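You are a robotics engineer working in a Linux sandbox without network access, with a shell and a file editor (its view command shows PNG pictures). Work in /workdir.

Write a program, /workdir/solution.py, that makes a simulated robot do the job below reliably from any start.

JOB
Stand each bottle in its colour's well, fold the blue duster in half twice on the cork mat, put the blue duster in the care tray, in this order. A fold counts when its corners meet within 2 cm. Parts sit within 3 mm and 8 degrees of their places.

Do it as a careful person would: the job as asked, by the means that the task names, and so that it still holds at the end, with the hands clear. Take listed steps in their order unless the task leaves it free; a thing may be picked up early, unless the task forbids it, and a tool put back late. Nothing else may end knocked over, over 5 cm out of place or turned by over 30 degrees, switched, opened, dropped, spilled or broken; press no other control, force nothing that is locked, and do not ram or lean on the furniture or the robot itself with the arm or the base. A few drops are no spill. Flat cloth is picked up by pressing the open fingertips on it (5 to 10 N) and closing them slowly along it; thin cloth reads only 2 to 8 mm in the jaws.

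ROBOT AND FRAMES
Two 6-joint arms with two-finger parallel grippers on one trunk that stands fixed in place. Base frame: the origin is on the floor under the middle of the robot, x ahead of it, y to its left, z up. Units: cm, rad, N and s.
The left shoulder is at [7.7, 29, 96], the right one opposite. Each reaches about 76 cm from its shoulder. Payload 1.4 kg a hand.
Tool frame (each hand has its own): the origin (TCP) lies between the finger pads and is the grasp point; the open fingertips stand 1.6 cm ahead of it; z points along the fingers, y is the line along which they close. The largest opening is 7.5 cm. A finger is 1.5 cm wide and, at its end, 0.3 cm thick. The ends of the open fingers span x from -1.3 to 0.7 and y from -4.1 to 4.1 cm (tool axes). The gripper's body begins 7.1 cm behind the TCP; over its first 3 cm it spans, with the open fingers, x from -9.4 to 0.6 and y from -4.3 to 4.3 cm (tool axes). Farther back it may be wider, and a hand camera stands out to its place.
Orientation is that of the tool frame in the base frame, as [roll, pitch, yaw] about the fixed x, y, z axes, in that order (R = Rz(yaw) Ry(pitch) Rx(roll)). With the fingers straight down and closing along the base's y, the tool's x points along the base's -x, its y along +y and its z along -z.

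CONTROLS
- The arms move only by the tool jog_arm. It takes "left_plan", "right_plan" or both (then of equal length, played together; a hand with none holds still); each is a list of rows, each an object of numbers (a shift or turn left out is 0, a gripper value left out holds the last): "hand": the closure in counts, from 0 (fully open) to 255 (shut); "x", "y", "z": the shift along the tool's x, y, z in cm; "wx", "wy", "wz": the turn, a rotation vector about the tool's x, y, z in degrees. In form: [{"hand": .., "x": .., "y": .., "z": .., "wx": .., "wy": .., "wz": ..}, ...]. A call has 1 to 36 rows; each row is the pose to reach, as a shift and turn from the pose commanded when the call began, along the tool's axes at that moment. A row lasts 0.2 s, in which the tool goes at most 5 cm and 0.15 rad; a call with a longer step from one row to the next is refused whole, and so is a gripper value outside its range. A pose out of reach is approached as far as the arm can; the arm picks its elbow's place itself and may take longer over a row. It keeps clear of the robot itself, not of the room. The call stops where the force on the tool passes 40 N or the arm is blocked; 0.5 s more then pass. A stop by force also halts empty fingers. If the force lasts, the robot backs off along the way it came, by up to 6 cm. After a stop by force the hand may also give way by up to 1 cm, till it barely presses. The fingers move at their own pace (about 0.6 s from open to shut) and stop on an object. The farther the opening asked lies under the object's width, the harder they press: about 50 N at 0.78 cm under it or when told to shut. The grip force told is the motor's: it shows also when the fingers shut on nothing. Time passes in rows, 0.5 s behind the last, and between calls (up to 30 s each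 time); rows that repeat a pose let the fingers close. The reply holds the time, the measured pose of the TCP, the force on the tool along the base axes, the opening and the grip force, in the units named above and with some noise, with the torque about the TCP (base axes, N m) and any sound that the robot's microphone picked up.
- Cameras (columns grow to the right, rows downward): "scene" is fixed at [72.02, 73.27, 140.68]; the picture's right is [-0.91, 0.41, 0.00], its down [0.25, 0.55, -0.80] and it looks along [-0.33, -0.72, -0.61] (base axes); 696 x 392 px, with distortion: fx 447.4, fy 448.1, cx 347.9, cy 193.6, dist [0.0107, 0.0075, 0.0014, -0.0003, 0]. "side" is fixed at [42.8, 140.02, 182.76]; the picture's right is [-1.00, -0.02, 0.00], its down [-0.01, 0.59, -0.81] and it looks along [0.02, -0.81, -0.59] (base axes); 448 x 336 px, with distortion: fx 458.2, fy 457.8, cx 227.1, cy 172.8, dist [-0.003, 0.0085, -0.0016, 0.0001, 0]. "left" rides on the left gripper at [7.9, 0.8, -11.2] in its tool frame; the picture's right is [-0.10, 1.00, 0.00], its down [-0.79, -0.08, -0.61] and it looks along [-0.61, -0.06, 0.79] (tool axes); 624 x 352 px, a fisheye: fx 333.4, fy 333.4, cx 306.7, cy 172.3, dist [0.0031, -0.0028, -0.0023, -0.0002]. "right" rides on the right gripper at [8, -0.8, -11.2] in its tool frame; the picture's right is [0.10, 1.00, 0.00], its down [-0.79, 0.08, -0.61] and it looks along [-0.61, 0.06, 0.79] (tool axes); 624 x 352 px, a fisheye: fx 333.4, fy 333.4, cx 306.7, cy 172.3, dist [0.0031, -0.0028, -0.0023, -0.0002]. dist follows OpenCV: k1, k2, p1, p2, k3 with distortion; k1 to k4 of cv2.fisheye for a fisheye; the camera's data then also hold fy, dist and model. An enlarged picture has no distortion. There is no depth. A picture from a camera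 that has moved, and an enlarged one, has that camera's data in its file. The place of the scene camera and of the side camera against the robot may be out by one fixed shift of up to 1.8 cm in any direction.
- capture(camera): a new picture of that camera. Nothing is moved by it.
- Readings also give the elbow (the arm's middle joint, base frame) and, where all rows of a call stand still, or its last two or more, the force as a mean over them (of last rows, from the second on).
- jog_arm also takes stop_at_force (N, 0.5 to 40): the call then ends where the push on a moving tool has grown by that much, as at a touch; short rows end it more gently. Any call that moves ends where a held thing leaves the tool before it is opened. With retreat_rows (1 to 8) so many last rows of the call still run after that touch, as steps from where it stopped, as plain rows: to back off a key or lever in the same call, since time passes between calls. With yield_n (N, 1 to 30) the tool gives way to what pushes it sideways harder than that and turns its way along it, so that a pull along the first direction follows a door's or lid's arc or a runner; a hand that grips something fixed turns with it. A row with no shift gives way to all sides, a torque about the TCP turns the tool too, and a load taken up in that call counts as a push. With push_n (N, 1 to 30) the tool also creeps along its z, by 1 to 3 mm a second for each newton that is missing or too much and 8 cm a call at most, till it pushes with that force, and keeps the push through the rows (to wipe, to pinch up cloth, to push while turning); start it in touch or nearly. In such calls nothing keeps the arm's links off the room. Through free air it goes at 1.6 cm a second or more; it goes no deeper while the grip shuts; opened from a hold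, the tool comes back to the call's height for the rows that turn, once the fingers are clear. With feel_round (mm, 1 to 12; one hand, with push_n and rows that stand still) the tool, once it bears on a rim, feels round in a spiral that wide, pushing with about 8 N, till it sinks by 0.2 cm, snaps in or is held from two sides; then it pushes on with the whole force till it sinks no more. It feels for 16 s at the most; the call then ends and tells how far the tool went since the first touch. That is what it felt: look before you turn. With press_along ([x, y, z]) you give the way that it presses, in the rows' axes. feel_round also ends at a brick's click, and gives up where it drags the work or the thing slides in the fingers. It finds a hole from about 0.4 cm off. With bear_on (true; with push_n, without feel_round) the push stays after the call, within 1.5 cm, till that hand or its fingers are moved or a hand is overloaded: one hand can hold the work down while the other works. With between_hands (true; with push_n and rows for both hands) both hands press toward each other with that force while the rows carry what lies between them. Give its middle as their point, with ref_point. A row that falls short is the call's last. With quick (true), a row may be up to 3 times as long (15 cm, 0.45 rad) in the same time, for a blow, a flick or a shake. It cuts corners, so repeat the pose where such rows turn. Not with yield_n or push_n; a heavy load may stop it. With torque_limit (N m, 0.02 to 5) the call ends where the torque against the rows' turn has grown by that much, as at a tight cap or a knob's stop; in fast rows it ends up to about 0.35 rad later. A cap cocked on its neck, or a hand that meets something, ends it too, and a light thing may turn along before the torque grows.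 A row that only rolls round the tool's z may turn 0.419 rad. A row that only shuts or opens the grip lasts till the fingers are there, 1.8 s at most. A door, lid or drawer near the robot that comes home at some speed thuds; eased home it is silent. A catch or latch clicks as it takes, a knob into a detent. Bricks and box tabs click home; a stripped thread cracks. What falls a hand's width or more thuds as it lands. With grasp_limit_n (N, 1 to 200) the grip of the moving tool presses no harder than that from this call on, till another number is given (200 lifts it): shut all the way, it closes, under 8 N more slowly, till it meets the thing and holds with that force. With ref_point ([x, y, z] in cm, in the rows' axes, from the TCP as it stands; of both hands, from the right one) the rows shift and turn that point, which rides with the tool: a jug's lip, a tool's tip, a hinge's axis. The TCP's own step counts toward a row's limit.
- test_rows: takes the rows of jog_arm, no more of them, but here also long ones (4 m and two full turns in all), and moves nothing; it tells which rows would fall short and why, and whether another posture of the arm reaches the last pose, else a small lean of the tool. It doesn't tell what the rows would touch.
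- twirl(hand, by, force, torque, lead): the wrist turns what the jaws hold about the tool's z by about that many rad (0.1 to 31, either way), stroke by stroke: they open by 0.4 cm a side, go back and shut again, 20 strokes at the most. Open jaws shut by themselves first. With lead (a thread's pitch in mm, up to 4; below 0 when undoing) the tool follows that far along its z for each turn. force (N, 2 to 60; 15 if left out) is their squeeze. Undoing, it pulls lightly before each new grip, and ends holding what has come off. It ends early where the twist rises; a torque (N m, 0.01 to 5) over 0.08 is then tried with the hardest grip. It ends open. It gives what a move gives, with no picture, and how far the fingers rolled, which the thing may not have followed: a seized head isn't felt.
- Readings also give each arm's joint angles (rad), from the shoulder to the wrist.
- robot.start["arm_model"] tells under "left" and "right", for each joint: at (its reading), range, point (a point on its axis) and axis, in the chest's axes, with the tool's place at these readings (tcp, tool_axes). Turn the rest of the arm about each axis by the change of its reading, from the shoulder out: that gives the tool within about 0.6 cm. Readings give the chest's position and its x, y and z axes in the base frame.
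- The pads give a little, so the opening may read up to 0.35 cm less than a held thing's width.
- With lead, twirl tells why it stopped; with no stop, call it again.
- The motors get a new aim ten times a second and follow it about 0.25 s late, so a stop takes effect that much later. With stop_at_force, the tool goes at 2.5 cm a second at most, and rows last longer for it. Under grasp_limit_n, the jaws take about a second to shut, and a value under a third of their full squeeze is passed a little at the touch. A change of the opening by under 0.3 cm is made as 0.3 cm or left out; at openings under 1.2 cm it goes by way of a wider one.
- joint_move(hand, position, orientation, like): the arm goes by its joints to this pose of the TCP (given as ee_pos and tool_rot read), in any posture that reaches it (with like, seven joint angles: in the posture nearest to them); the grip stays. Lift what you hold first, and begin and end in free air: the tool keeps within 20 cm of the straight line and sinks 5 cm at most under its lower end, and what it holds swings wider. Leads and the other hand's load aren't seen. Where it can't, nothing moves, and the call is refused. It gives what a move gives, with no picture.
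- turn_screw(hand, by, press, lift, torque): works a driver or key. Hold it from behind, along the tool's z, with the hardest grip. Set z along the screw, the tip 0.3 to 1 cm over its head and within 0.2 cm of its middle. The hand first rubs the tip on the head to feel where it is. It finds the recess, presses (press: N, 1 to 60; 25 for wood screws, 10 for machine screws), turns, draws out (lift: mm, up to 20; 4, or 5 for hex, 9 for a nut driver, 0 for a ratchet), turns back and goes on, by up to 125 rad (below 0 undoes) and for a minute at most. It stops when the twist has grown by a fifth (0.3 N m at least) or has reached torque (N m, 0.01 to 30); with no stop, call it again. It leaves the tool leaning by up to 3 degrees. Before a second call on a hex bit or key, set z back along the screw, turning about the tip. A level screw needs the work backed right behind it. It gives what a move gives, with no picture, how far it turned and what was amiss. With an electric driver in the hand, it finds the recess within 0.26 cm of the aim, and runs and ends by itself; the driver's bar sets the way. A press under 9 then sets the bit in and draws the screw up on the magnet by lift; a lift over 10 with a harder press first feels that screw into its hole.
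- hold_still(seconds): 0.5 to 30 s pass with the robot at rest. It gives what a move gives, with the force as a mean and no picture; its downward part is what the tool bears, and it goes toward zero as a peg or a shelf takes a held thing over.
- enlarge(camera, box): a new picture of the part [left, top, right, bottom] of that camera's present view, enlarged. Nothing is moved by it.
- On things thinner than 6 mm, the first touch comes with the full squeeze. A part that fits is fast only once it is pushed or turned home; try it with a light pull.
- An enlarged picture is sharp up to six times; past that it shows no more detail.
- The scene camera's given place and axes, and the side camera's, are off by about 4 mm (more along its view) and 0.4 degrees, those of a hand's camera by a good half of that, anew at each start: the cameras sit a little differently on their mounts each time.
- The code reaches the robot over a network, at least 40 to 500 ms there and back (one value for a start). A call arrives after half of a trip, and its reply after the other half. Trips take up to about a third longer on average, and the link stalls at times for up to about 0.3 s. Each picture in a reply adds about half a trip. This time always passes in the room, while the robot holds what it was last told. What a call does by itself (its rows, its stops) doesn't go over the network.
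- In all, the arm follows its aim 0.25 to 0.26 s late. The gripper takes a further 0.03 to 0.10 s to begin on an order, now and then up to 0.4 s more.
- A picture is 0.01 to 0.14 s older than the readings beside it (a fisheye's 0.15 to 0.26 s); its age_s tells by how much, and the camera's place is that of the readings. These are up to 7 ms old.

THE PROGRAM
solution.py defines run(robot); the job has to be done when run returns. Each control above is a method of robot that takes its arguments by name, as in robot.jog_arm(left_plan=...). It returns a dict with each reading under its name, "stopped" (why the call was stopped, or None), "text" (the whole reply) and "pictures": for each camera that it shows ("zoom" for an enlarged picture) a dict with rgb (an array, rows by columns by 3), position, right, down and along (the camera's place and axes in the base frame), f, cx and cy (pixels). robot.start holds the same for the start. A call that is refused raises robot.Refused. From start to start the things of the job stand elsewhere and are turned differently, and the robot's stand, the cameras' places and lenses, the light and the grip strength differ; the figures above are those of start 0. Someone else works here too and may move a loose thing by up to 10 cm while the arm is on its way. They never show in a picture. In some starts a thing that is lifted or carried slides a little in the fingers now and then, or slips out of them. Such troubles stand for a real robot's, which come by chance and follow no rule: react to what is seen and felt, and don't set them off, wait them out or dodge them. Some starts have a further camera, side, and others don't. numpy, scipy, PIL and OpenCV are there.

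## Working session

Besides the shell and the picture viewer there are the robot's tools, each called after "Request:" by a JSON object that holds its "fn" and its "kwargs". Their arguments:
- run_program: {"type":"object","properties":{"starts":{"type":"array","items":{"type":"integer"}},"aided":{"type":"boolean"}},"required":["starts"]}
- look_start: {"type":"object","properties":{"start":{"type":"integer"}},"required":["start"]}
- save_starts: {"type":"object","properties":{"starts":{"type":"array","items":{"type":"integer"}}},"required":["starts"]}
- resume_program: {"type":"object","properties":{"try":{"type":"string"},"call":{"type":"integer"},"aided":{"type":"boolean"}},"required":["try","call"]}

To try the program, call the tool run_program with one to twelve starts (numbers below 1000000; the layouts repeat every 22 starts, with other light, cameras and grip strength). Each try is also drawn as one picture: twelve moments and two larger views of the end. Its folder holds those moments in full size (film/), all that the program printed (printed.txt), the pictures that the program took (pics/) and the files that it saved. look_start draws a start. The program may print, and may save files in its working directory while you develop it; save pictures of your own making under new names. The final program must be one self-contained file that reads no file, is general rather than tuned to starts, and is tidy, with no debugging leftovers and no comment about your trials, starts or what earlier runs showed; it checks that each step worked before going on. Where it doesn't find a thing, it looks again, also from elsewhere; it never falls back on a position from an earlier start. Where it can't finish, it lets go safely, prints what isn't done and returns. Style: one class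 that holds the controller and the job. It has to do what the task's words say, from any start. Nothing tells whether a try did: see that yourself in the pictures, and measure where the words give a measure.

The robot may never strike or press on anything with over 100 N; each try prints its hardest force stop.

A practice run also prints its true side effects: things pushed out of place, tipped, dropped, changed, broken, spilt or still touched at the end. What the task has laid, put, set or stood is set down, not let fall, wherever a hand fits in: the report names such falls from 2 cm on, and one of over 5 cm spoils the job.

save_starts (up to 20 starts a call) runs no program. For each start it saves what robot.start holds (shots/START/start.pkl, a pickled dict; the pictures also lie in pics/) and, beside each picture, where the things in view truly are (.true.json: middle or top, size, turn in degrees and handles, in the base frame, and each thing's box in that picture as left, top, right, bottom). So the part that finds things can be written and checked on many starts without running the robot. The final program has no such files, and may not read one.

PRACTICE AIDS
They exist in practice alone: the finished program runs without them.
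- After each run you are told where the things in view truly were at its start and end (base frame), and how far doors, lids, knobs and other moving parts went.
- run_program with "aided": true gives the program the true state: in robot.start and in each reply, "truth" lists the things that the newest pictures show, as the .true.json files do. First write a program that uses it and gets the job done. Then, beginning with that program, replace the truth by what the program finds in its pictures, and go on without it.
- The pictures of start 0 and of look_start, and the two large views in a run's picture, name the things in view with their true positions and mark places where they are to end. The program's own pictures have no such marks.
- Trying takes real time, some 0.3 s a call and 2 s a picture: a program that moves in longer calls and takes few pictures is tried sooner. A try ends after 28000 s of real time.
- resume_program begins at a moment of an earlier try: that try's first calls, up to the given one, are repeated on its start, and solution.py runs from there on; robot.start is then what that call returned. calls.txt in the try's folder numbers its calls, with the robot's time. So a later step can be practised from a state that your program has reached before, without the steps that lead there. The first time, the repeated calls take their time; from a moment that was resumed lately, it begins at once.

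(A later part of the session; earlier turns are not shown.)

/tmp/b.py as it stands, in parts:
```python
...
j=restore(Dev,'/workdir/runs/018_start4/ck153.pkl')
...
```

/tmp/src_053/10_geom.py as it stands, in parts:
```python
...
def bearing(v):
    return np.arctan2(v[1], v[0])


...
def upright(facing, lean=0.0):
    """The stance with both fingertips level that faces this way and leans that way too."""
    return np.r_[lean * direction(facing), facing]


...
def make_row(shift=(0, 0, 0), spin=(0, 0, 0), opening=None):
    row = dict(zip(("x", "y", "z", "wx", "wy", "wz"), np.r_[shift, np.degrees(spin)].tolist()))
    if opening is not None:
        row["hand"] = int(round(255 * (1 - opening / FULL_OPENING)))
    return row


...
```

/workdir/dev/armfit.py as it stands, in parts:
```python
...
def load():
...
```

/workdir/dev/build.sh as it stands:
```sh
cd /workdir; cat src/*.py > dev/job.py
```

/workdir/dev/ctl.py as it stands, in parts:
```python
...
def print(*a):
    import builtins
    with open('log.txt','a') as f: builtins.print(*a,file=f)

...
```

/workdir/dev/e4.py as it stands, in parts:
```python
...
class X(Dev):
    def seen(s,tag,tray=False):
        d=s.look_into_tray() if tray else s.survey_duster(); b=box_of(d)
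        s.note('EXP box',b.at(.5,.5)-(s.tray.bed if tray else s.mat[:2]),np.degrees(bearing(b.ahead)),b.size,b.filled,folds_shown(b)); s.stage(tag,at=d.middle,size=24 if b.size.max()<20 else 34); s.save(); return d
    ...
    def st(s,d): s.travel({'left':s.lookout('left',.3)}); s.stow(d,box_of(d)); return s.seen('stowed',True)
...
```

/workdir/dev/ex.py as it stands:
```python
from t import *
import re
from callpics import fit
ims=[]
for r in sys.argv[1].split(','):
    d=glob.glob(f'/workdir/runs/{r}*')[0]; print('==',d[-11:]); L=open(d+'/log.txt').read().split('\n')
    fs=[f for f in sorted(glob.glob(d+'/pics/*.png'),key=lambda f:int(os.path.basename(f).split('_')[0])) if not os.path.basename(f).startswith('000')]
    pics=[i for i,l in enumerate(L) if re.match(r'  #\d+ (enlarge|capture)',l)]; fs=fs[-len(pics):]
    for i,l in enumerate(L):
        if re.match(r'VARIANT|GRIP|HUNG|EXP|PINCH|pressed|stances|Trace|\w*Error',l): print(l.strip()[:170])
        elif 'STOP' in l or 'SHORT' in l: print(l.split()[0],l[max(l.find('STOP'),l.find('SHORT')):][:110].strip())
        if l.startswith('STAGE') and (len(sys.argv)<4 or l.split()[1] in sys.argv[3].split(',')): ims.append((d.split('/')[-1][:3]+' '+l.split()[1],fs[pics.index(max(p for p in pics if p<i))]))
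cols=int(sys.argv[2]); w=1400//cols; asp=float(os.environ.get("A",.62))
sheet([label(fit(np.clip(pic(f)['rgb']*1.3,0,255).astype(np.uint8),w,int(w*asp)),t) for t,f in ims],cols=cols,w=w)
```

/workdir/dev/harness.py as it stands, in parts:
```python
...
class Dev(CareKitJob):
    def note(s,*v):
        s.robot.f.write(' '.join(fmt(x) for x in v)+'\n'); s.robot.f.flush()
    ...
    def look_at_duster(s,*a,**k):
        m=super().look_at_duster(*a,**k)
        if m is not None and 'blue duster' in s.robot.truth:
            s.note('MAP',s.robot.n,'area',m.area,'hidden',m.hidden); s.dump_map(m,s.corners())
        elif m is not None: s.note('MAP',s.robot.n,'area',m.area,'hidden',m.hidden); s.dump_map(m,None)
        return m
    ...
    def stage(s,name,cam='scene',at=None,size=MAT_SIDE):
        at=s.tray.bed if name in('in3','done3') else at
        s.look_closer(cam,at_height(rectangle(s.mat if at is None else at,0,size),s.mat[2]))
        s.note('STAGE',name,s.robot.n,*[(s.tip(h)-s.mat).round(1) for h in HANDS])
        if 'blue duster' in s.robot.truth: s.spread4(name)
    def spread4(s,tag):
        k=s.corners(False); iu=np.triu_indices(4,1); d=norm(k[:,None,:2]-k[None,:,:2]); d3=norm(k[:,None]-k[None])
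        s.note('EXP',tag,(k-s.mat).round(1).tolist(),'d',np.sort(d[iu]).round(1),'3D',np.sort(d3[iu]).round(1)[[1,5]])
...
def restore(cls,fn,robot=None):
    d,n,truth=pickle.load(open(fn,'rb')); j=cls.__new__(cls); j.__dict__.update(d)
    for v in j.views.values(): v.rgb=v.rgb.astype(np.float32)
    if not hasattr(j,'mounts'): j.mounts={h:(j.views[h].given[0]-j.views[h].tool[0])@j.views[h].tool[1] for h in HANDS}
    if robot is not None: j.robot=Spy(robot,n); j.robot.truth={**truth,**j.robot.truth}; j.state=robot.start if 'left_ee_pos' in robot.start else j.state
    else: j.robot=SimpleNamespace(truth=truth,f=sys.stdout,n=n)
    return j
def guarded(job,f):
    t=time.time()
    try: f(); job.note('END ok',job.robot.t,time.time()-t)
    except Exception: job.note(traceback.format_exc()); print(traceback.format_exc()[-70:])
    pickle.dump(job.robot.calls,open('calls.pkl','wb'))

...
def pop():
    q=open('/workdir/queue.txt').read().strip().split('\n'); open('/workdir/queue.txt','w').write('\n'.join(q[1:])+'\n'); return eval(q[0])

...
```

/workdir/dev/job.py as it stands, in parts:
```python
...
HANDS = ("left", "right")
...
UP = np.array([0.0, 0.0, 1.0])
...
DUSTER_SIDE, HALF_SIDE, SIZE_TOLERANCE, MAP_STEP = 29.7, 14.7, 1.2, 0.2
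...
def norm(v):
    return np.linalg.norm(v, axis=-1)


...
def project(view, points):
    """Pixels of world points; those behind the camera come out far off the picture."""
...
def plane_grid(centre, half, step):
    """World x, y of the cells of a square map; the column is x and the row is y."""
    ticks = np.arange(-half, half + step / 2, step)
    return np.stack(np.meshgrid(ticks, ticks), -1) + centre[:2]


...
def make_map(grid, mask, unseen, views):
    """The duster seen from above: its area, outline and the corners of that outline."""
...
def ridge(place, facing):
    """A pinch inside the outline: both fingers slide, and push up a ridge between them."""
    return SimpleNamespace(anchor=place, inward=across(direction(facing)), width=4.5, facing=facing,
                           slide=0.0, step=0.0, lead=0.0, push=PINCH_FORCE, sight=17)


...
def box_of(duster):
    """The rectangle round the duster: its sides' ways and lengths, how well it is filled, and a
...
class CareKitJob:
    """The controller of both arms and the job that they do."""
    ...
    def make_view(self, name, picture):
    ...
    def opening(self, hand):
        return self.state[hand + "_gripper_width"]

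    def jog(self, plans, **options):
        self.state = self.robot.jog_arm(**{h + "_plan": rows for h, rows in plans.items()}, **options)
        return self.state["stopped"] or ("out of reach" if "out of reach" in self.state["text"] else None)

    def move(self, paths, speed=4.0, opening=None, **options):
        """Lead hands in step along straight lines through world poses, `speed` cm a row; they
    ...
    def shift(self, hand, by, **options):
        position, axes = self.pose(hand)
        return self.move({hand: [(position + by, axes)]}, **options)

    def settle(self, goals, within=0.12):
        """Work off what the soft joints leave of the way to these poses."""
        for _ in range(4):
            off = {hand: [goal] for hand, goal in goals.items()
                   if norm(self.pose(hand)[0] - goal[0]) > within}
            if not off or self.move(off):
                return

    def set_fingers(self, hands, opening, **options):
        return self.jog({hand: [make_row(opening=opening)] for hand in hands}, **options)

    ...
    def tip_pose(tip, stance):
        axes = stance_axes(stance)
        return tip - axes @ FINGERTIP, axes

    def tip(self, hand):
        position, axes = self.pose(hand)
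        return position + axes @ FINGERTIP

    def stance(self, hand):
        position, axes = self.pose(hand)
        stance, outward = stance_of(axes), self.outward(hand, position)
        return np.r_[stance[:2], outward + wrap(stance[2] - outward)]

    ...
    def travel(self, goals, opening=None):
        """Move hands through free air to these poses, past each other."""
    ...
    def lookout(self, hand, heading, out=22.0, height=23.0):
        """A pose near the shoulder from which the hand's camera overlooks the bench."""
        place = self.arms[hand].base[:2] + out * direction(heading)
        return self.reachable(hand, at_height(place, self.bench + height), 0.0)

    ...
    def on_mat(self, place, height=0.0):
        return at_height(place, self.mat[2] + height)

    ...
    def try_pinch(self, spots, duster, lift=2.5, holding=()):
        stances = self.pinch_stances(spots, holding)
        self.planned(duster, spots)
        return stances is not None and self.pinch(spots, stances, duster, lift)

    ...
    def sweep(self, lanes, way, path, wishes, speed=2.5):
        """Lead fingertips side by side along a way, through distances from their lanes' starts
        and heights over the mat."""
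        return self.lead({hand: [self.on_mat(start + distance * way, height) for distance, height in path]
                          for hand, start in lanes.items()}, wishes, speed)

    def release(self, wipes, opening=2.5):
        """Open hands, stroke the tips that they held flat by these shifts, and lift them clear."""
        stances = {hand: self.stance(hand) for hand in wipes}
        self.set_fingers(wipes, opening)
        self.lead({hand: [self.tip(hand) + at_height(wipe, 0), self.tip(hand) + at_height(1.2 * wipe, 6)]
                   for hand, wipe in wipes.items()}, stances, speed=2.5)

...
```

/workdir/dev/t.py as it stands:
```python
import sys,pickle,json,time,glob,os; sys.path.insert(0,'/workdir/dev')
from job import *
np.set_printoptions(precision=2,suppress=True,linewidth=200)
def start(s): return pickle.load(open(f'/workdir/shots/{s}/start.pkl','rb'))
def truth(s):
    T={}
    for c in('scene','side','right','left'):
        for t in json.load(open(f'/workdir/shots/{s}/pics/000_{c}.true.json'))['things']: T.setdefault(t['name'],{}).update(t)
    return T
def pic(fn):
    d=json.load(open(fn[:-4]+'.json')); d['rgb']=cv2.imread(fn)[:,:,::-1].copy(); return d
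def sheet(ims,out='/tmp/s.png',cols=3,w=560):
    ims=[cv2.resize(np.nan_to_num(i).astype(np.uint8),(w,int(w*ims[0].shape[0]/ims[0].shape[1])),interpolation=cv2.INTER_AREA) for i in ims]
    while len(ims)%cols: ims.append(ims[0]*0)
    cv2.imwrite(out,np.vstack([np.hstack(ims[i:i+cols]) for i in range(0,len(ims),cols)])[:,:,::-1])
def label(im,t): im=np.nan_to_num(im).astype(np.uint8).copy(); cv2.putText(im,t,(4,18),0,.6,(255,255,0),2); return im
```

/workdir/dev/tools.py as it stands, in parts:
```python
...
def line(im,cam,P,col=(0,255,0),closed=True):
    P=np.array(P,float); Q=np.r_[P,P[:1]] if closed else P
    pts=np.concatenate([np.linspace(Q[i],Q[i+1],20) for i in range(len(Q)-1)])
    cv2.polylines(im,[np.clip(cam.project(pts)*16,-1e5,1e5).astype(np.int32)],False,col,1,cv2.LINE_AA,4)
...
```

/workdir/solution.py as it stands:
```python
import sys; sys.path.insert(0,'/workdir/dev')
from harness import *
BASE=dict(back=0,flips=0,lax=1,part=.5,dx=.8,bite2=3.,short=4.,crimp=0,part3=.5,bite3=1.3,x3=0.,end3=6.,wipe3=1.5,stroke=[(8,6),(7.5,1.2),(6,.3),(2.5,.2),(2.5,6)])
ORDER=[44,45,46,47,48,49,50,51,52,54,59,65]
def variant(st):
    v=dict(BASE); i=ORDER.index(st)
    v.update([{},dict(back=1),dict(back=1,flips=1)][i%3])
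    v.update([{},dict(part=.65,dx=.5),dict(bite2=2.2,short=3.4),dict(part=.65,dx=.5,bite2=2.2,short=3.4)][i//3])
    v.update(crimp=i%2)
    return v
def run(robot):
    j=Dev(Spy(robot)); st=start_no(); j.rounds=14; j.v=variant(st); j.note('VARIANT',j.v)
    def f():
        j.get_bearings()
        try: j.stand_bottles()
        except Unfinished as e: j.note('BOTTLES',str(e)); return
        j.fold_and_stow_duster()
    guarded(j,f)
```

```bash
cd /workdir; python3 - <<'E'
import json,glob
f=glob.glob('shots/0/**/*scene*.true.json',recursive=True)[0]
for t in json.load(open(f)) if isinstance(json.load(open(f)),list) else json.load(open(f)).get('things',[]):
    if 'duster' in t['name'] or 'tray' in t['name'] or 'mat' in t['name']: print(t)
E
grep -n "CHECKPOINT\|^BOX" runs/082_start45/log.txt runs/082_start52/log.txt runs/082_start44/log.txt | cut -c1-120 | head -60; ls runs/082_start45; cat runs/082_start45/printed.txt | tail
```

```text
{'name': 'blue duster', 'centre': [57.3, 24.2, 76.6], 'corners': [[51.8, 30.9, 74.4], [55.2, 12.4, 74.4], [59.8, 15.6, 74.4], [56.9, 33.0, 74.7]], 'top_z': 80.7, 'own_corners': [[60.4, 27.3, 74.4], [51.8, 30.9, 74.4], [59.2, 29.1, 75.8], [55.2, 12.4, 74.4]], 'lies_open': 0.18, 'box': [269, 264, 347, 354]}
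{'name': 'cork mat', 'top': [53.0, 22.5, 74.3], 'size': [41.6, 41.6], 'yaw': -90.0}
{'name': 'care tray', 'top': [44.0, -20.0, 74.6], 'size': [22.0, 22.0], 'yaw': -90.0}
{'name': 'care tray', 'centre': [47.0, -20.0, 75.5], 'size': [23.6, 29.6, 3.0], 'yaw': -90.0, 'tilt': 0, 'foot_top_z': [74.0, 77.0], 'box': [213, 133, 345, 217]}
runs/082_start45/log.txt:151:BOX 0 None None [-9.87 -9.65] -36.87 [10.83 19.13] 0.83
runs/082_start45/log.txt:194:BOX 0 left None [-12.91  -8.81] 3.91 [18.06 33.64] 0.68
runs/082_start45/log.txt:224:BOX 0 right None [-17.8  -13.17] -10.30 [23.76 23.88] 0.93
runs/082_start45/log.txt:255:BOX 0 left 0 [-21.57 -17.71] -1.41 [29.26 29.2 ] 0.97
runs/082_start45/log.txt:268:BOX 0 None 0 [-21.57 -17.38] -2.01 [29.49 29.35] 1.00
runs/082_start45/log.txt:272:CHECKPOINT 175 
runs/082_start45/log.txt:310:BOX 1 None 1 [-19.25 -19.95] -0.64 [14.32 29.74] 1.00
runs/082_start45/log.txt:314:CHECKPOINT 198 
runs/082_start45/log.txt:347:BOX 2 None 2 [-19.04  -5.73] 0.00 [14.6 14.8] 0.99
runs/082_start45/log.txt:351:CHECKPOINT 219 
runs/082_start45/log.txt:373:BOX 3 None 2 [-19.42  -4.76] -3.01 [14.74 14.46] 0.99
runs/082_start45/log.txt:377:CHECKPOINT 233 
runs/082_start45/log.txt:409:BOX tray [-0.82 -0.12] 15.52 [16.96 17.18] 1.00
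runs/082_start45/log.txt:413:CHECKPOINT 253 
runs/082_start52/log.txt:170:BOX 0 None None [  4.94 -12.06] 40.19 [ 8.44 21.75] 0.87
runs/082_start52/log.txt:215:BOX 0 left None [  3.85 -16.4 ] 35.77 [15.03 24.73] 0.83
runs/082_start52/log.txt:245:BOX 0 right None [-18.06  -9.22] -21.71 [23.24 19.55] 0.92
runs/082_start52/log.txt:275:BOX 0 left None [-22.66 -18.64] 0.00 [28.8 29.2] 0.92
runs/082_start52/log.txt:288:BOX 0 None 0 [-22.76 -18.51] -0.44 [29.08 29.45] 1.00
runs/082_start52/log.txt:292:CHECKPOINT 194 
runs/082_start52/log.txt:321:BOX 0 None 0 [-23.  -18.5] 0.00 [29.2 29.4] 1.00
runs/082_start52/log.txt:325:CHECKPOINT 212 
runs/082_start52/log.txt:361:BOX 1 None 1 [-20.16 -19.84] 0.00 [14.4 29.8] 1.01
runs/082_start52/log.txt:365:CHECKPOINT 233 
runs/082_start52/log.txt:398:BOX 2 None None [-19.96  -8.29] 0.00 [14.8 17.8] 0.97
runs/082_start52/log.txt:451:BOX 0 left None [ -1.88 -10.74] 38.40 [15.43 11.69] 0.75
runs/082_start52/log.txt:482:BOX 0 right None [  2.14 -19.59] 20.90 [12.69 25.04] 0.87
runs/082_start52/log.txt:513:BOX 0 left None [ -5.3  -13.11] 36.47 [16.8  13.28] 0.85
runs/082_start52/log.txt:544:BOX 0 right None [-20.47 -17.45] 0.00 [27.61 23.22] 0.87
runs/082_start52/log.txt:574:BOX 0 left None [ -9.27 -16.71] 13.71 [15.38 28.91] 0.78
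runs/082_start52/log.txt:613:BOX 0 right 0 [-20.66 -20.64] 0.00 [29.  29.4] 0.96
runs/082_start44/log.txt:174:BOX 0 None None [ 0.27 -8.66] 3.12 [ 9.4  17.82] 0.76
runs/082_start44/log.txt:218:BOX 0 left None [ -6.17 -12.68] 9.82 [13.96 29.16] 0.83
runs/082_start44/log.txt:257:BOX 0 right None [-17.51 -11.24] -20.50 [24.72 27.69] 0.88
runs/082_start44/log.txt:297:BOX 0 left None [-14.34 -20.25] 14.83 [25.81 23.84] 0.95
runs/082_start44/log.txt:337:BOX 0 right None [-21.32 -15.38] -10.12 [27.13 29.62] 0.97
runs/082_start44/log.txt:350:BOX 0 None 0 [-21.17 -15.32] -10.39 [29.19 29.42] 0.96
runs/082_start44/log.txt:354:CHECKPOINT 245 
runs/082_start44/log.txt:408:BOX 1 None 1 [-19.07 -20.04] 0.00 [14.43 30.  ] 1.01
runs/082_start44/log.txt:412:CHECKPOINT 284 
runs/082_start44/log.txt:445:BOX 2 None None [-17.55 -13.99] 7.13 [15.1 22.6] 0.84
runs/082_start44/log.txt:488:BOX 0 left None [-12.44  -8.34] -26.14 [21.93 26.08] 0.84
runs/082_start44/log.txt:527:BOX 0 right None [  0.92 -21.31] 9.46 [12.62 24.92] 0.72
runs/082_start44/log.txt:558:BOX 0 left None [-21.86 -16.25] -4.40 [29.14 29.08] 0.92
runs/082_start44/log.txt:571:BOX 0 None None [-22.02 -16.04] -5.83 [29.3 29.1] 0.95
runs/082_start44/log.txt:623:BOX 0 left None [-19.29 -15.81] -8.53 [26.37 28.45] 0.96
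runs/082_start44/log.txt:636:BOX 0 None None [-19.04 -16.9 ] -6.48 [26.12 29.28] 0.97
calls.pkl
calls.txt
ck175.pkl
ck198.pkl
ck219.pkl
ck233.pkl
ck253.pkl
film
film.png
log.txt
map104.pkl
map129.pkl
map147.pkl
map166.pkl
map174.pkl
map197.pkl
map218.pkl
map232.pkl
map252.pkl
pics
printed.txt
solution.py
```

```bash
cd /workdir; cat > dev/e5.py <<'E'
import sys; sys.path.insert(0,'/workdir/dev')
from harness import *
from e4 import X as X4, BASE
class X(X4):
    def pic(s,tag,size=34): s.stage(tag,at=s.duster_place,size=size)
    def walk(s,d):
        v=s.v; h=v.get('hand','left'); b=box_of(d); face=bearing(b.ahead); c=b.at(0,.5); o=HANDS[h=='left']
        if h=='right': s.travel({o:s.lookout(o,.3)})
        spot=ridge(c+v.get('inset',.5)*b.ahead,face); spot.width=v.get('w1',7.)
        if not s.try_pinch({h:spot},d,v.get('l1',1.5)): s.note('EXP no pinch')
        s.pic('r1'); st={h:s.stance(h)*[1,1,0]+[0,0,face]}
        for dist,hh,w in v.get('walk',[(4,.8,5),(7.3,.8,5)]):
            s.set_fingers([h],w); t=s.tip(h)
            s.move({h:[s.tip_pose(t+3*UP,st[h])]}); s.pic('open')
            s.move({h:[s.tip_pose(s.on_mat(c+dist*b.ahead,z),st[h]) for z in (4,hh+1)]},2.); s.settle({h:s.tip_pose(s.on_mat(c+dist*b.ahead,hh),st[h])},.2)
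            s.note('EXP tip',s.tip(h)-s.on_mat(c+dist*b.ahead))
            s.jog({h:[make_row(opening=x) for x in np.linspace(w,0,6)[1:]]}); s.set_fingers([h],0); s.note('EXP w',s.opening(h))
            s.shift(h,v.get('l2',1.5)*UP); s.pic('r2')
        return s.layout(h,b,s.tip(h)[:2])
    def layout(s,h,b,p):
        v=s.v; face=bearing(b.ahead); lanes={h:p}
        s.sweep(lanes,b.left,[(0,9),(2,18)],{h:upright(face)},3); s.pic('hung')
        s.sweep(lanes,b.left,[(0,14),(-5,8),(-10,4),(-13.5,2.8)],{h:np.r_[v.get('lean',.3)*b.left,face]},3); s.pic('drawn')
        s.release({h:-1.5*b.left},3.0); s.duster_place=p-7*b.left
        return s.seen('fold2')
def run(robot):
    ck,what,v=pop(); j=restore(X,'/workdir/runs/'+ck,robot); j.v=dict(BASE,**v); j.note('EXP',what,v)
    def f():
        d=j.look_at_duster(['left']); j.spread4('begin')
        for w in what.split(','): d=getattr(j,w)(d)
    guarded(j,f)
E
sh dev/build.sh; cp dev/e5.py solution.py; cat > queue.txt <<'E'
('082_start45/ck198.pkl','walk',{})
E
grep -n "def make_row" -A8 src/10_geom.py; grep -n "def upright" -B22 -A8 src/10_geom.py
```

```text
73:def make_row(shift=(0, 0, 0), spin=(0, 0, 0), opening=None):
74-    row = dict(zip(("x", "y", "z", "wx", "wy", "wz"), np.r_[shift, np.degrees(spin)].tolist()))
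75-    if opening is not None:
76-        row["hand"] = int(round(255 * (1 - opening / FULL_OPENING)))
77-    return row
78-
79-
80-# ---------------------------------------------------------------- kinematics
81-
41-
42-
43-def rectangle(centre, yaw, size):
44-    """Corners of a rectangle in the plane, counter-clockwise."""
45-    return centre[:2] + (SQUARE * size) @ turn(UP * yaw)[:2, :2].T
46-
47-
48-def tool_axes(heading, tilt, roll=0.0):
49-    """Fingers leaning by `tilt` from straight down toward `heading`, rolled about themselves."""
50-    return turn(UP * heading) @ turn([0, -tilt, 0]) @ DOWN @ turn(UP * roll)
51-
52-
53-def stance_axes(stance):
54-    """Tool axes of a stance: the lean of the fingers along x and y, and the way the hand faces."""
55-    return turn([stance[1], -stance[0], 0]) @ turn(UP * stance[2]) @ DOWN
56-
57-
58-def stance_of(axes):
59-    lean = unit(axes[:2, 2]) * np.arccos(np.clip(-axes[2, 2], -1, 1))
60-    return np.r_[lean, bearing(turn([-lean[1], lean[0], 0]) @ -axes[:, 0])]
61-
62-
63:def upright(facing, lean=0.0):
64-    """The stance with both fingertips level that faces this way and leans that way too."""
65-    return np.r_[lean * direction(facing), facing]
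66-
67-
68-def gaps_between(first, second):
69-    """For each ball of one body, its least gap to the balls of another."""
70-    return (norm(first[0][:, None] - second[0]) - second[1]).min(1) - first[1]
71-
```

Request:
{"fn": "resume_program", "kwargs": {"try": "082_start45", "call": 198, "aided": true}}

```text
start 45: the program ran to its end; ended at 495 s after 40 calls; force stops 0; side effects: none; picture: runs/083_start45/film.png
truly, at the start (base frame, cm): polish bottle middle [36.6, -9.1, 79.4], turned -17.0 degrees; fret oil bottle middle [50.4, -6.0, 79.4], turned 73.0 degrees; cleaner bottle middle [56.0, -9.0, 79.4], turned -85.0 degrees; blue duster middle [54.5, 13.8, 76.4], its own corners [[59.6, 14.2, 74.4], [54.1, 20.9, 74.5], [54.9, 22.1, 79.4], [47.4, 2.8, 74.4]], 25% lying open; cork mat top [53.0, 17.5, 74.3], turned -90.0 degrees; care tray top [44.0, -25.0, 74.6], turned -90.0 degrees; care tray middle [47.0, -25.0, 75.5], turned -90.0 degrees
truly, at the end (base frame, cm): polish bottle middle [58.6, -17.6, 80.0], turned -37.0 degrees; fret oil bottle middle [58.6, -25.1, 80.0], turned 107.0 degrees; cleaner bottle middle [58.5, -32.4, 80.0], turned -112.0 degrees; blue duster middle [40.2, 0.1, 74.7], its own corners [[45.9, 7.5, 74.4], [44.5, 6.6, 74.4], [47.3, 5.9, 74.4], [45.3, 6.6, 75.7]], 26% lying open; cork mat top [53.0, 17.5, 74.3], turned -90.0 degrees; care tray top [44.0, -25.0, 74.6], turned -90.0 degrees; care tray middle [47.0, -25.0, 75.5], turned -90.0 degrees
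```

```bash
cd /workdir/dev; A=.6 python3 ex.py 083 4
```

```text
== 083_start45
EXP walk {}
EXP begin ((-4.90, 9.30, 0.10), (-5.00, -19.50, 0.60), (-5.00, -20.10, 0.70), (-5.60, 8.10, 1.00)) d [ 0.6  1.4 27.6 28.2 28.8 29.4] 3D [ 1.7 29.4]
stances {left: [ 0. -0. -1.]} 0.00 -0.97
pressed left [ 0.45 -0.06  0.81]
PINCH True left w0.5
EXP r1 ((-7.40, 8.40, 0.10), (-7.50, -18.80, 0.60), (-7.80, -19.00, 0.70), (-8.10, 7.00, 1.00)) d [ 0.4  1.6 25.8 26.  27.2 27.4] 3D [ 1.8 27.4]
EXP open ((-7.40, 8.40, 0.10), (-7.50, -18.80, 0.60), (-7.80, -19.00, 0.70), (-8.10, 7.00, 1.00)) d [ 0.4  1.6 25.8 26.  27.2 27.4] 3D [ 1.8 27.4]
EXP tip [-0.07 -0.05  0.88]
EXP w 0.38
EXP r2 ((-8.40, 6.70, 0.10), (-8.20, -17.20, 0.60), (-8.50, -17.30, 0.50), (-8.90, 5.30, 1.00)) d [ 0.3  1.5 22.5 22.6 23.9 24. ] 3D [ 1.7 24. ]
EXP open ((-8.40, 6.70, 0.10), (-8.20, -17.20, 0.60), (-8.50, -17.40, 0.60), (-8.90, 5.30, 1.00)) d [ 0.4  1.5 22.5 22.7 23.9 24.1] 3D [ 1.7 24.1]
EXP tip [0.06 0.02 0.89]
EXP w 0.35
EXP r2 ((-7.50, 4.00, 0.10), (-7.60, -15.30, 0.50), (-7.60, -14.70, 0.60), (-8.10, 2.40, 1.40)) d [ 0.6  1.7 17.1 17.7 18.7 19.3] 3D [ 2.1 19.3]
EXP hung ((-8.10, -3.30, 7.70), (-8.60, -5.60, 6.90), (-7.20, -5.90, 8.10), (-8.70, -1.30, 9.00)) d [1.4 2.1 2.4 2.8 4.3 4.8] 3D [2.5 4.9]
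EXP drawn ((-7.00, -10.10, 0.10), (-8.50, -11.00, 0.10), (-5.70, -11.80, 0.10), (-7.70, -11.00, 1.30)) d [0.8 1.1 1.7 2.1 2.2 2.9] 3D [1.7 2.9]
EXP box [-12.75 -17.81] 4.90 [14.7 15.4] 0.99 2
EXP fold2 ((-7.10, -10.00, 0.10), (-8.50, -10.90, 0.10), (-5.70, -11.60, 0.10), (-7.70, -10.90, 1.40)) d [0.8 1.1 1.7 2.1 2.1 2.9] 3D [1.7 2.9]
```

View /tmp/s.png

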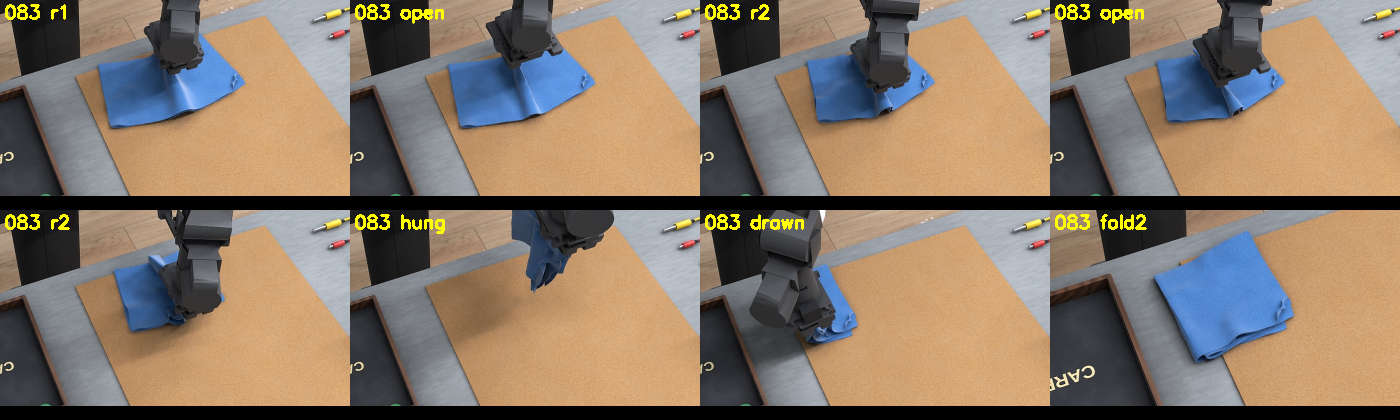

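```bash
cd /workdir; python3 - <<'E'
s=open('dev/e5.py').read()
s=s.replace("lanes={h:p}","lanes={h:p+8*b.left}").replace("[(0,9),(2,18)]","[(-7,9),(-2,v.get('top',17)),(2,v.get('top',17))]").replace("s.duster_place=p-7*b.left","s.duster_place=p+b.left")
s=s.replace("[(0,14),(-5,8),(-10,4),(-13.5,2.8)]","v.get('down',[(0,14),(-5,8),(-10,4),(-13.5,2.8)])").replace("; s.pic('open')","")
open('dev/e5.py','w').write(s)
E
cp dev/e5.py solution.py; cat > queue.txt <<'E'
('082_start45/ck198.pkl','walk',dict(walk=[(5,1.2,5),(9.5,1.5,5)]))
('082_start45/ck198.pkl','walk',dict(l1=4,walk=[(8.5,1.2,6)]))
E
```

```text
(no output)
```

Request:
{"fn": "resume_program", "kwargs": {"try": "082_start45", "call": 198, "aided": true}}

```text
start 45: the program ran to its end; ended at 481 s after 38 calls; force stops 0; side effects: none; picture: runs/084_start45/film.png
truly, at the start (base frame, cm): polish bottle middle [36.6, -9.1, 79.4], turned -17.0 degrees; fret oil bottle middle [50.4, -6.0, 79.4], turned 73.0 degrees; cleaner bottle middle [56.0, -9.0, 79.4], turned -85.0 degrees; blue duster middle [54.5, 13.8, 76.4], its own corners [[59.6, 14.2, 74.4], [54.1, 20.9, 74.5], [54.9, 22.1, 79.4], [47.4, 2.8, 74.4]], 25% lying open; cork mat top [53.0, 17.5, 74.3], turned -90.0 degrees; care tray top [44.0, -25.0, 74.6], turned -90.0 degrees; care tray middle [47.0, -25.0, 75.5], turned -90.0 degrees
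truly, at the end (base frame, cm): polish bottle middle [58.6, -17.6, 80.0], turned -37.0 degrees; fret oil bottle middle [58.6, -25.1, 80.0], turned 107.0 degrees; cleaner bottle middle [58.5, -32.4, 80.0], turned -112.0 degrees; blue duster middle [41.0, 11.4, 75.0], its own corners [[48.0, 18.4, 74.4], [47.7, 17.6, 74.4], [48.0, 16.9, 74.4], [47.0, 17.6, 75.4]], 25% lying open; cork mat top [53.0, 17.5, 74.3], turned -90.0 degrees; care tray top [44.0, -25.0, 74.6], turned -90.0 degrees; care tray middle [47.0, -25.0, 75.5], turned -90.0 degrees; yellow plug middle [37.2, 50.2, 74.6], turned 90.0 degrees; red plug middle [42.0, 49.2, 74.6], turned 90.0 degrees
```

Request:
{"fn": "resume_program", "kwargs": {"try": "082_start45", "call": 198, "aided": true}}

```text
start 45: the program ran to its end; ended at 467 s after 30 calls; force stops 0; side effects: none; picture: runs/085_start45/film.png
truly, at the start (base frame, cm): polish bottle middle [36.6, -9.1, 79.4], turned -17.0 degrees; fret oil bottle middle [50.4, -6.0, 79.4], turned 73.0 degrees; cleaner bottle middle [56.0, -9.0, 79.4], turned -85.0 degrees; blue duster middle [54.5, 13.8, 76.4], its own corners [[59.6, 14.2, 74.4], [54.1, 20.9, 74.5], [54.9, 22.1, 79.4], [47.4, 2.8, 74.4]], 25% lying open; cork mat top [53.0, 17.5, 74.3], turned -90.0 degrees; care tray top [44.0, -25.0, 74.6], turned -90.0 degrees; care tray middle [47.0, -25.0, 75.5], turned -90.0 degrees
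truly, at the end (base frame, cm): polish bottle middle [58.6, -17.6, 80.0], turned -37.0 degrees; fret oil bottle middle [58.6, -25.1, 80.0], turned 107.0 degrees; cleaner bottle middle [58.5, -32.4, 80.0], turned -112.0 degrees; blue duster middle [41.7, 14.3, 75.8], its own corners [[45.5, 24.5, 74.4], [42.5, 8.1, 74.4], [48.5, 16.7, 74.4], [48.5, 16.9, 75.2]], 26% lying open; cork mat top [53.0, 17.5, 74.3], turned -90.0 degrees; care tray top [44.0, -25.0, 74.6], turned -90.0 degrees; care tray middle [47.0, -25.0, 75.5], turned -90.0 degrees; yellow plug middle [37.2, 50.2, 74.6], turned 90.0 degrees; red plug middle [42.0, 49.2, 74.6], turned 90.0 degrees
```

```bash
cd /workdir/dev; A=.7 python3 ex.py 084,085 4 r2,hung,fold2 | grep -v "begin\|stances"
```

```text
== 084_start45
EXP walk {walk: ((5, 1.20, 5), (9.50, 1.50, 5))}
pressed left [ 0.49 -0.05  0.79]
PINCH True left w0.35
EXP r1 ((-7.40, 8.30, 0.10), (-7.60, -18.50, 0.60), (-7.80, -18.80, 0.70), (-8.10, 6.80, 1.00)) d [ 0.4  1.7 25.3 25.6 26.8 27.1] 3D [ 1.9 27.1]
EXP tip [-0.08  0.02  1.15]
EXP w 0.38
EXP r2 ((-7.20, 7.60, 0.10), (-7.50, -17.70, 0.70), (-7.80, -17.90, 0.70), (-7.90, 6.10, 1.00)) d [ 0.4  1.7 23.8 24.  25.3 25.5] 3D [ 1.9 25.5]
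EXP tip [-0.01  0.03  1.47]
EXP w 0.38
EXP r2 ((-6.50, 6.60, 0.10), (-6.70, -16.70, 0.60), (-6.90, -16.70, 0.70), (-7.30, 5.30, 1.10)) d [ 0.2  1.5 22.  22.  23.3 23.3] 3D [ 1.8 23.3]
EXP hung ((-6.00, 5.00, 4.20), (-5.20, 4.50, 4.30), (-5.10, 4.00, 4.60), (-6.80, 6.70, 5.60)) d [0.5 0.9 1.3 1.9 2.7 3.2] 3D [0.9 3.3]
EXP drawn ((-5.00, 0.80, 0.10), (-5.30, 0.00, 0.10), (-5.10, -0.60, 0.10), (-6.00, 0.10, 1.10)) d [0.6 0.7 0.9 1.1 1.2 1.4] 3D [0.9 1.6]
EXP box [-12.1   -5.84] -1.55 [14.32 14.52] 1.01 2
EXP fold2 ((-5.00, 0.90, 0.10), (-5.30, 0.10, 0.10), (-5.00, -0.60, 0.10), (-6.00, 0.10, 1.10)) d [0.7 0.8 0.9 1.2 1.3 1.5] 3D [0.9 1.6]
== 085_start45
EXP walk {l1: 4, walk: ((8.50, 1.20, 6))}
pressed left [ 0.42 -0.04  0.82]
PINCH True left w0.55
EXP r1 ((-7.90, 7.50, 0.10), (-7.90, -17.60, 0.60), (-8.10, -17.90, 0.70), (-8.50, 6.00, 1.00)) d [ 0.4  1.6 23.6 23.9 25.1 25.4] 3D [ 1.8 25.4]
EXP tip [-0.1   0.08  1.12]
EXP w 0.90
EXP r2 ((-7.50, 6.80, 0.10), (-7.80, -17.50, 0.80), (-6.90, -16.10, 0.90), (-8.10, 5.10, 1.10)) d [ 1.7  1.8 21.2 22.6 22.9 24.3] 3D [ 2.1 24.3]
EXP hung ((-7.60, 6.90, 0.10), (-10.70, -8.80, 1.20), (-5.10, 6.30, 6.20), (-7.50, 7.20, 5.70)) d [ 0.3  2.6  2.6 16.  16.1 16.3] 3D [ 5.6 16.9]
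EXP drawn ((-7.50, 7.00, 0.10), (-10.60, -9.10, 1.20), (-4.60, -1.10, 0.10), (-5.00, -0.90, 0.80)) d [ 0.4  8.3  8.6  9.9 10.  16.4] 3D [ 8.3 16.4]
EXP box [-10.56  -3.16] -2.60 [11.49 19.7 ] 0.89 None
EXP fold2 ((-7.50, 7.00, 0.10), (-10.50, -9.40, 0.10), (-4.50, -0.80, 0.10), (-4.50, -0.60, 0.90)) d [ 0.2  8.2  8.4 10.5 10.7 16.7] 3D [ 8.2 16.7]
```

View /tmp/s.png

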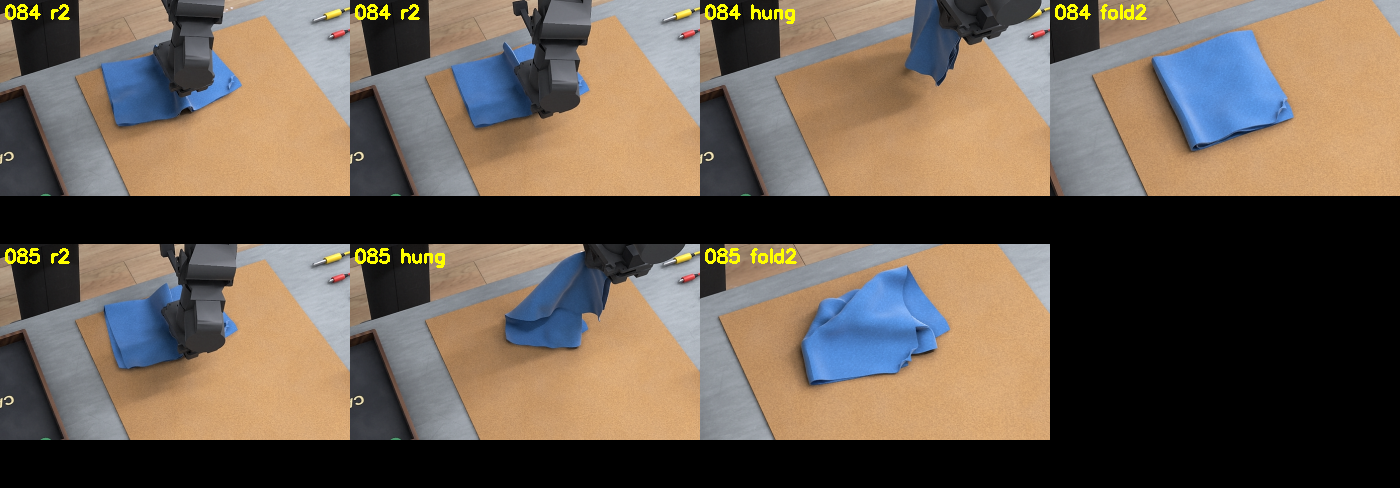

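```bash
cd /workdir/dev; cat > curls.py <<'E'
from t import *
import re,pickle
ims=[]
for d in sorted(glob.glob(f'/workdir/runs/{sys.argv[1]}*'),key=lambda d:int(d.split('start')[-1].split('_')[0])):
    L=open(d+'/log.txt').read().split('\n'); hist=[]
    for i,l in enumerate(L):
        if l.startswith('MAP'): n=int(l.split()[1])
        if l.startswith('HUNG'): hist.append(''.join(a[0]+b for a,b in re.findall(r'(left|right) w[\d.]+ corner(\d)',l)))
        if l.startswith('STAGE pinched1'):
            m=pickle.load(open(f'{d}/map{n:03d}.pkl','rb')); k=m['corners']; mask=np.unpackbits(m['mask'])[:np.prod(m['shape'])].reshape(m['shape'])>0
            g=plane_grid(m['mat'][:2],34,MAP_STEP); b=box_of(make_map(g,mask,mask&False,[]))
            out=[]
            for j,c in enumerate(k):
                s=np.array([(c[:2]-b.at(.5,.5))@w for w in(b.ahead,b.left)]); out.append(f"c{j}{'NF'[int(s[0]>0)]}{'RL'[int(s[1]>0)]} {14.6-abs(s[0]):.1f},{14.6-abs(s[1]):.1f},{c[2]-m['mat'][2]:.1f}")
            print(d[-7:],' '.join(hist),'|',' | '.join(sorted(out,key=lambda s:s[2:4])))
            im=cv2.imdecode(m['tops'][0],1); c=(b.at(.5,.5)-m['mat'][:2])*10+340; im=im[int(c[1])-175:int(c[1])+175,int(c[0])-175:int(c[0])+175]
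            ims.append(label(np.ascontiguousarray(np.clip(im.transpose(1,0,2)[::-1,::-1]*1.2,0,255).astype(np.uint8)),d[-2:])); break
sheet(ims,cols=5,w=290)
E
python3 curls.py 082
```

```text
start44 l1r3 l1r0 l3r0 l3r2 | c3FL 6.4,5.0,0.9 | c2FR -0.2,0.2,0.4 | c0NL 0.4,0.7,1.0 | c1NR 0.1,0.4,0.1
start45 l1r3 l1r2 l3r2 | c3FL 0.7,1.3,0.7 | c2FR -0.2,0.0,0.6 | c0NL 0.9,0.0,1.2 | c1NR 0.2,0.1,0.1
start46 l1r3 l1r2 l0r3 | c1FL 1.3,0.7,0.2 | c2FR 0.1,0.2,0.1 | c0NL -0.1,0.1,1.2 | c3NR 1.4,2.2,0.1
start47 l1r3 l1r2 l3r2 | c3FL 1.0,1.1,1.0 | c2FR 0.0,0.3,0.1 | c0NL 0.0,0.0,0.7 | c1NR 3.4,3.6,0.1
start50 l1r3 l1r0 l3r0 | c3FL 1.2,2.8,1.5 | c0FR -0.1,1.4,0.1 | c2NL 0.2,0.0,0.1 | c1NR 0.8,-0.4,0.1
start51 l1r3 l1r2 l0r3 | c1FL 1.8,2.3,0.1 | c2FR 0.1,0.0,0.0 | c0NL 0.5,-0.2,0.1 | c3NR 0.6,1.6,0.8
start52 l1r3 l1r0 l3r0 | c3FL 0.7,1.4,0.9 | c0FR 0.1,2.1,0.4 | c2NL 0.4,0.1,-0.2 | c1NR 1.0,0.6,0.7
start54 l1r3 l1r0 l3r0 l2r1 l3r0 | c3FL 1.5,2.0,1.6 | c0FR 0.2,1.4,0.4 | c2NL 0.3,-0.1,0.1 | c1NR 0.3,0.6,0.9
start59 l1r3 l1r0 l3r0 | c3FL 0.8,1.0,0.9 | c0FR -0.1,-0.3,0.1 | c2NL 0.1,-0.1,0.1 | c1NR 0.0,0.2,0.0
start65 l1r3 l1r0 l3r0 l3r1 l0r1 l3r2 l3r2 l0r1 | c3FL 1.3,1.1,0.8 | c2FR 0.5,-0.2,0.4 | c0NL 0.4,0.2,0.1 | c1NR 0.9,1.1,0.1
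```

View /tmp/s.png

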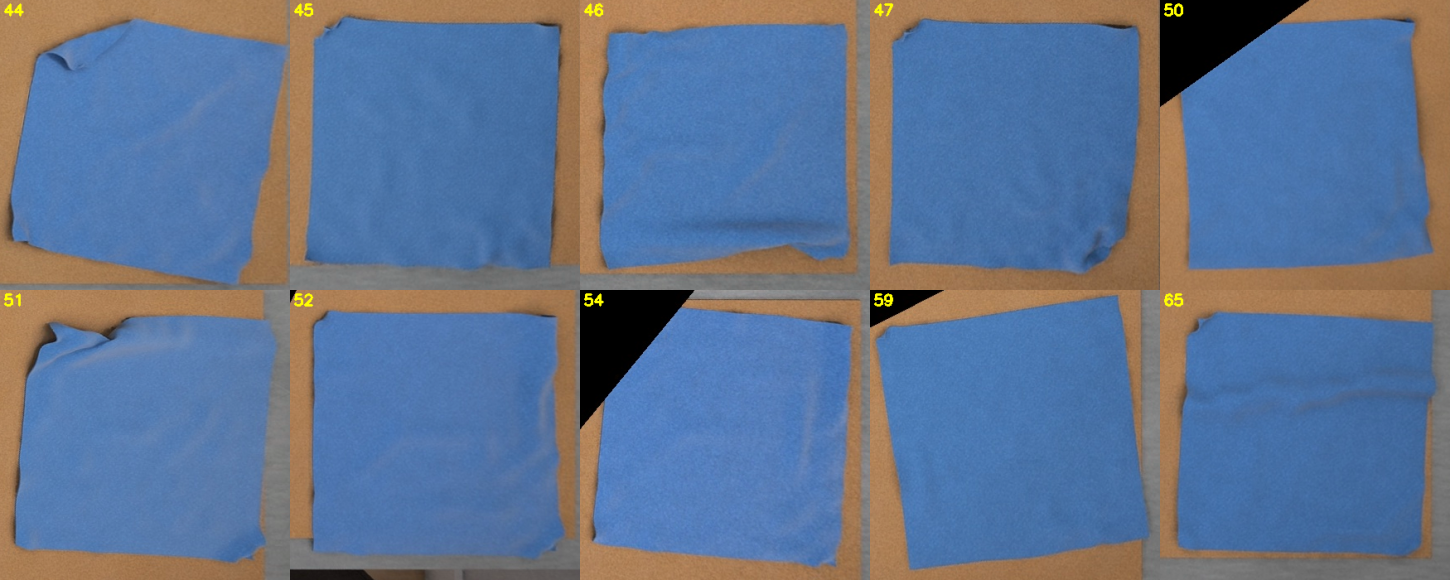

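```bash
cd /workdir/dev; cat > crop.py <<'E'
from t import *
import re,pickle
# crops round true corners in the STAGE pictures: crop.py runs stage corner|top
ims=[]
for r in sys.argv[1].split(','):
  for d in sorted(glob.glob(f'/workdir/runs/{r}*')):
    L=open(d+'/log.txt').read().split('\n')
    fs=[f for f in sorted(glob.glob(d+'/pics/*.png'),key=lambda f:int(os.path.basename(f).split('_')[0])) if not os.path.basename(f).startswith('000')]
    pics=[i for i,l in enumerate(L) if re.match(r'  #\d+ (enlarge|capture)',l)]; fs=fs[-len(pics):]
    ck=pickle.load(open(sorted(glob.glob(d+'/ck*.pkl'))[0],'rb'))[0] if glob.glob(d+'/ck*.pkl') else None
    if ck is None: continue
    for i,l in enumerate(L):
        if l.startswith('STAGE') and l.split()[1] in sys.argv[2].split(','):
            e=L[i+2] if L[i+1].startswith('TRUE') else L[i+1]; k=np.array(eval(e[e.find('(('):e.find('))')+2]))+ck['mat']
            f=fs[pics.index(max(p for p in pics if p<i))]; p=pic(f); j=CareKitJob.__new__(CareKitJob); j.__dict__.update(ck); v=j.make_view('scene',p)
            for c in ([int(x) for x in sys.argv[3]] if sys.argv[3]!='top' else [k[:,2].argmax()]):
                px=project(v,k[c]); s=norm(project(v,k[c]+v.axes[:,0]*3.5)-px); M=np.array([[140/s,0,140-px[0]*140/s],[0,140/s,140-px[1]*140/s]])
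                im=cv2.warpAffine(np.clip(p['rgb']*1.3,0,255).astype(np.uint8),M,(280,280),flags=cv2.INTER_CUBIC); cv2.circle(im,(140,140),3,(255,0,0),1)
                ims.append(label(im,d.split('/')[-1].replace('_start',' ')+' '+l.split()[1]+f' c{c}'))
            if len(sys.argv)>4: break
sheet(ims,cols=5,w=280)
E
python3 crop.py 082_start45,082_start47,082_start52,082_start59,082_start65,082_start50,082_start54,082_start44,084 survey1,fold2 3 1
```

```text
(no output)
```

View /tmp/s.png

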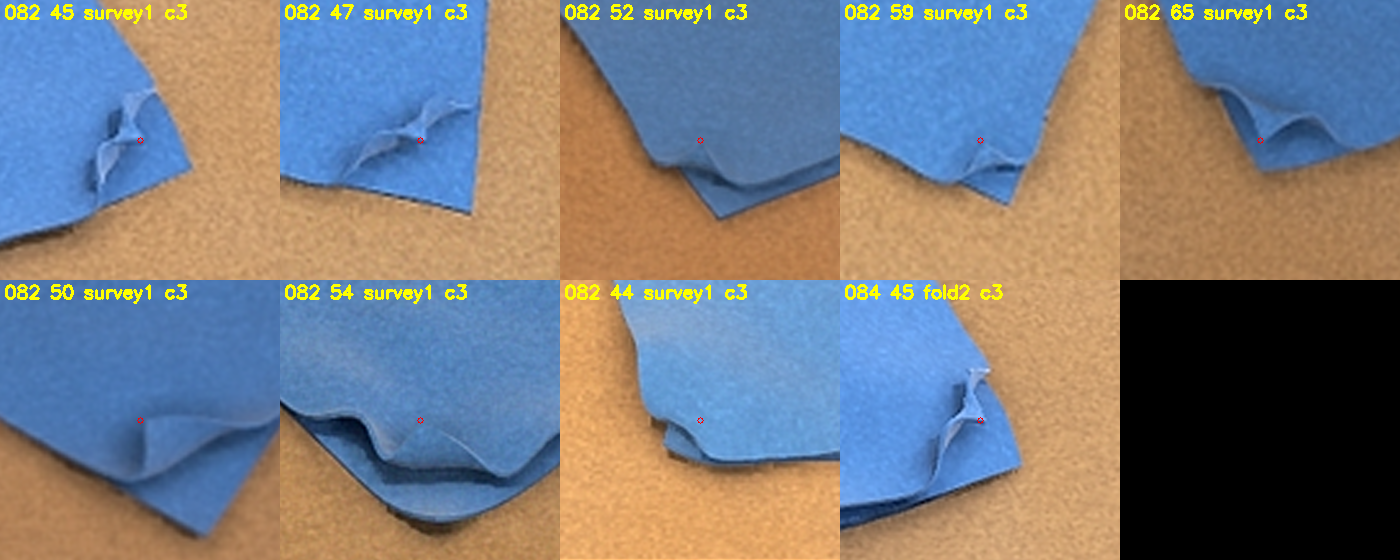

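```bash
cd /workdir/dev; cat > tops.py <<'E'
from t import *
import re,pickle
# top views of maps: tops.py run:first:last,... (indices of maps) 
ims=[]
for r in sys.argv[1].split(','):
    r,a,z=r.split(':'); d=glob.glob(f'/workdir/runs/{r}*')[0]
    for i,f in list(enumerate(sorted(glob.glob(d+'/map*.pkl'))))[int(a):int(z)]:
        m=pickle.load(open(f,'rb')); k=m['corners']; mask=np.unpackbits(m['mask'])[:np.prod(m['shape'])].reshape(m['shape'])>0
        g=plane_grid(m['mat'][:2],34,MAP_STEP); b=box_of(make_map(g,mask,mask&False,[]))
        im=np.clip(cv2.imdecode(m['tops'][0],1)*1.25,0,255).astype(np.uint8)
        P=lambda p:tuple(int(x) for x in (p[:2]-m['mat'][:2])*10+340)
        for c in k if k is not None else []: cv2.circle(im,P(c),4,(255,0,0) if c[2]-m['mat'][2]>.17 else (255,255,0),1)
        for h,p in m.get('spots',{}).items(): cv2.line(im,P(p['anchor']),P(p['anchor']-p['inward']*p['width']),(0,255,0) if h=='left' else (255,0,255),2)
        c=np.array(P(b.at(.5,.5))).clip(190,490); im=im[c[1]-190:c[1]+190,c[0]-190:c[0]+190]
        ims.append(label(np.ascontiguousarray(im.transpose(1,0,2)[::-1,::-1]),f'{d[-2:]}.{i} {b.size[0]:.1f}x{b.size[1]:.1f}'))
cols=int(sys.argv[2]); sheet(ims,cols=cols,w=1440//cols)
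E
python3 tops.py 082_start48:4:14,082_start49:4:12 6
```

```text
(no output)
```

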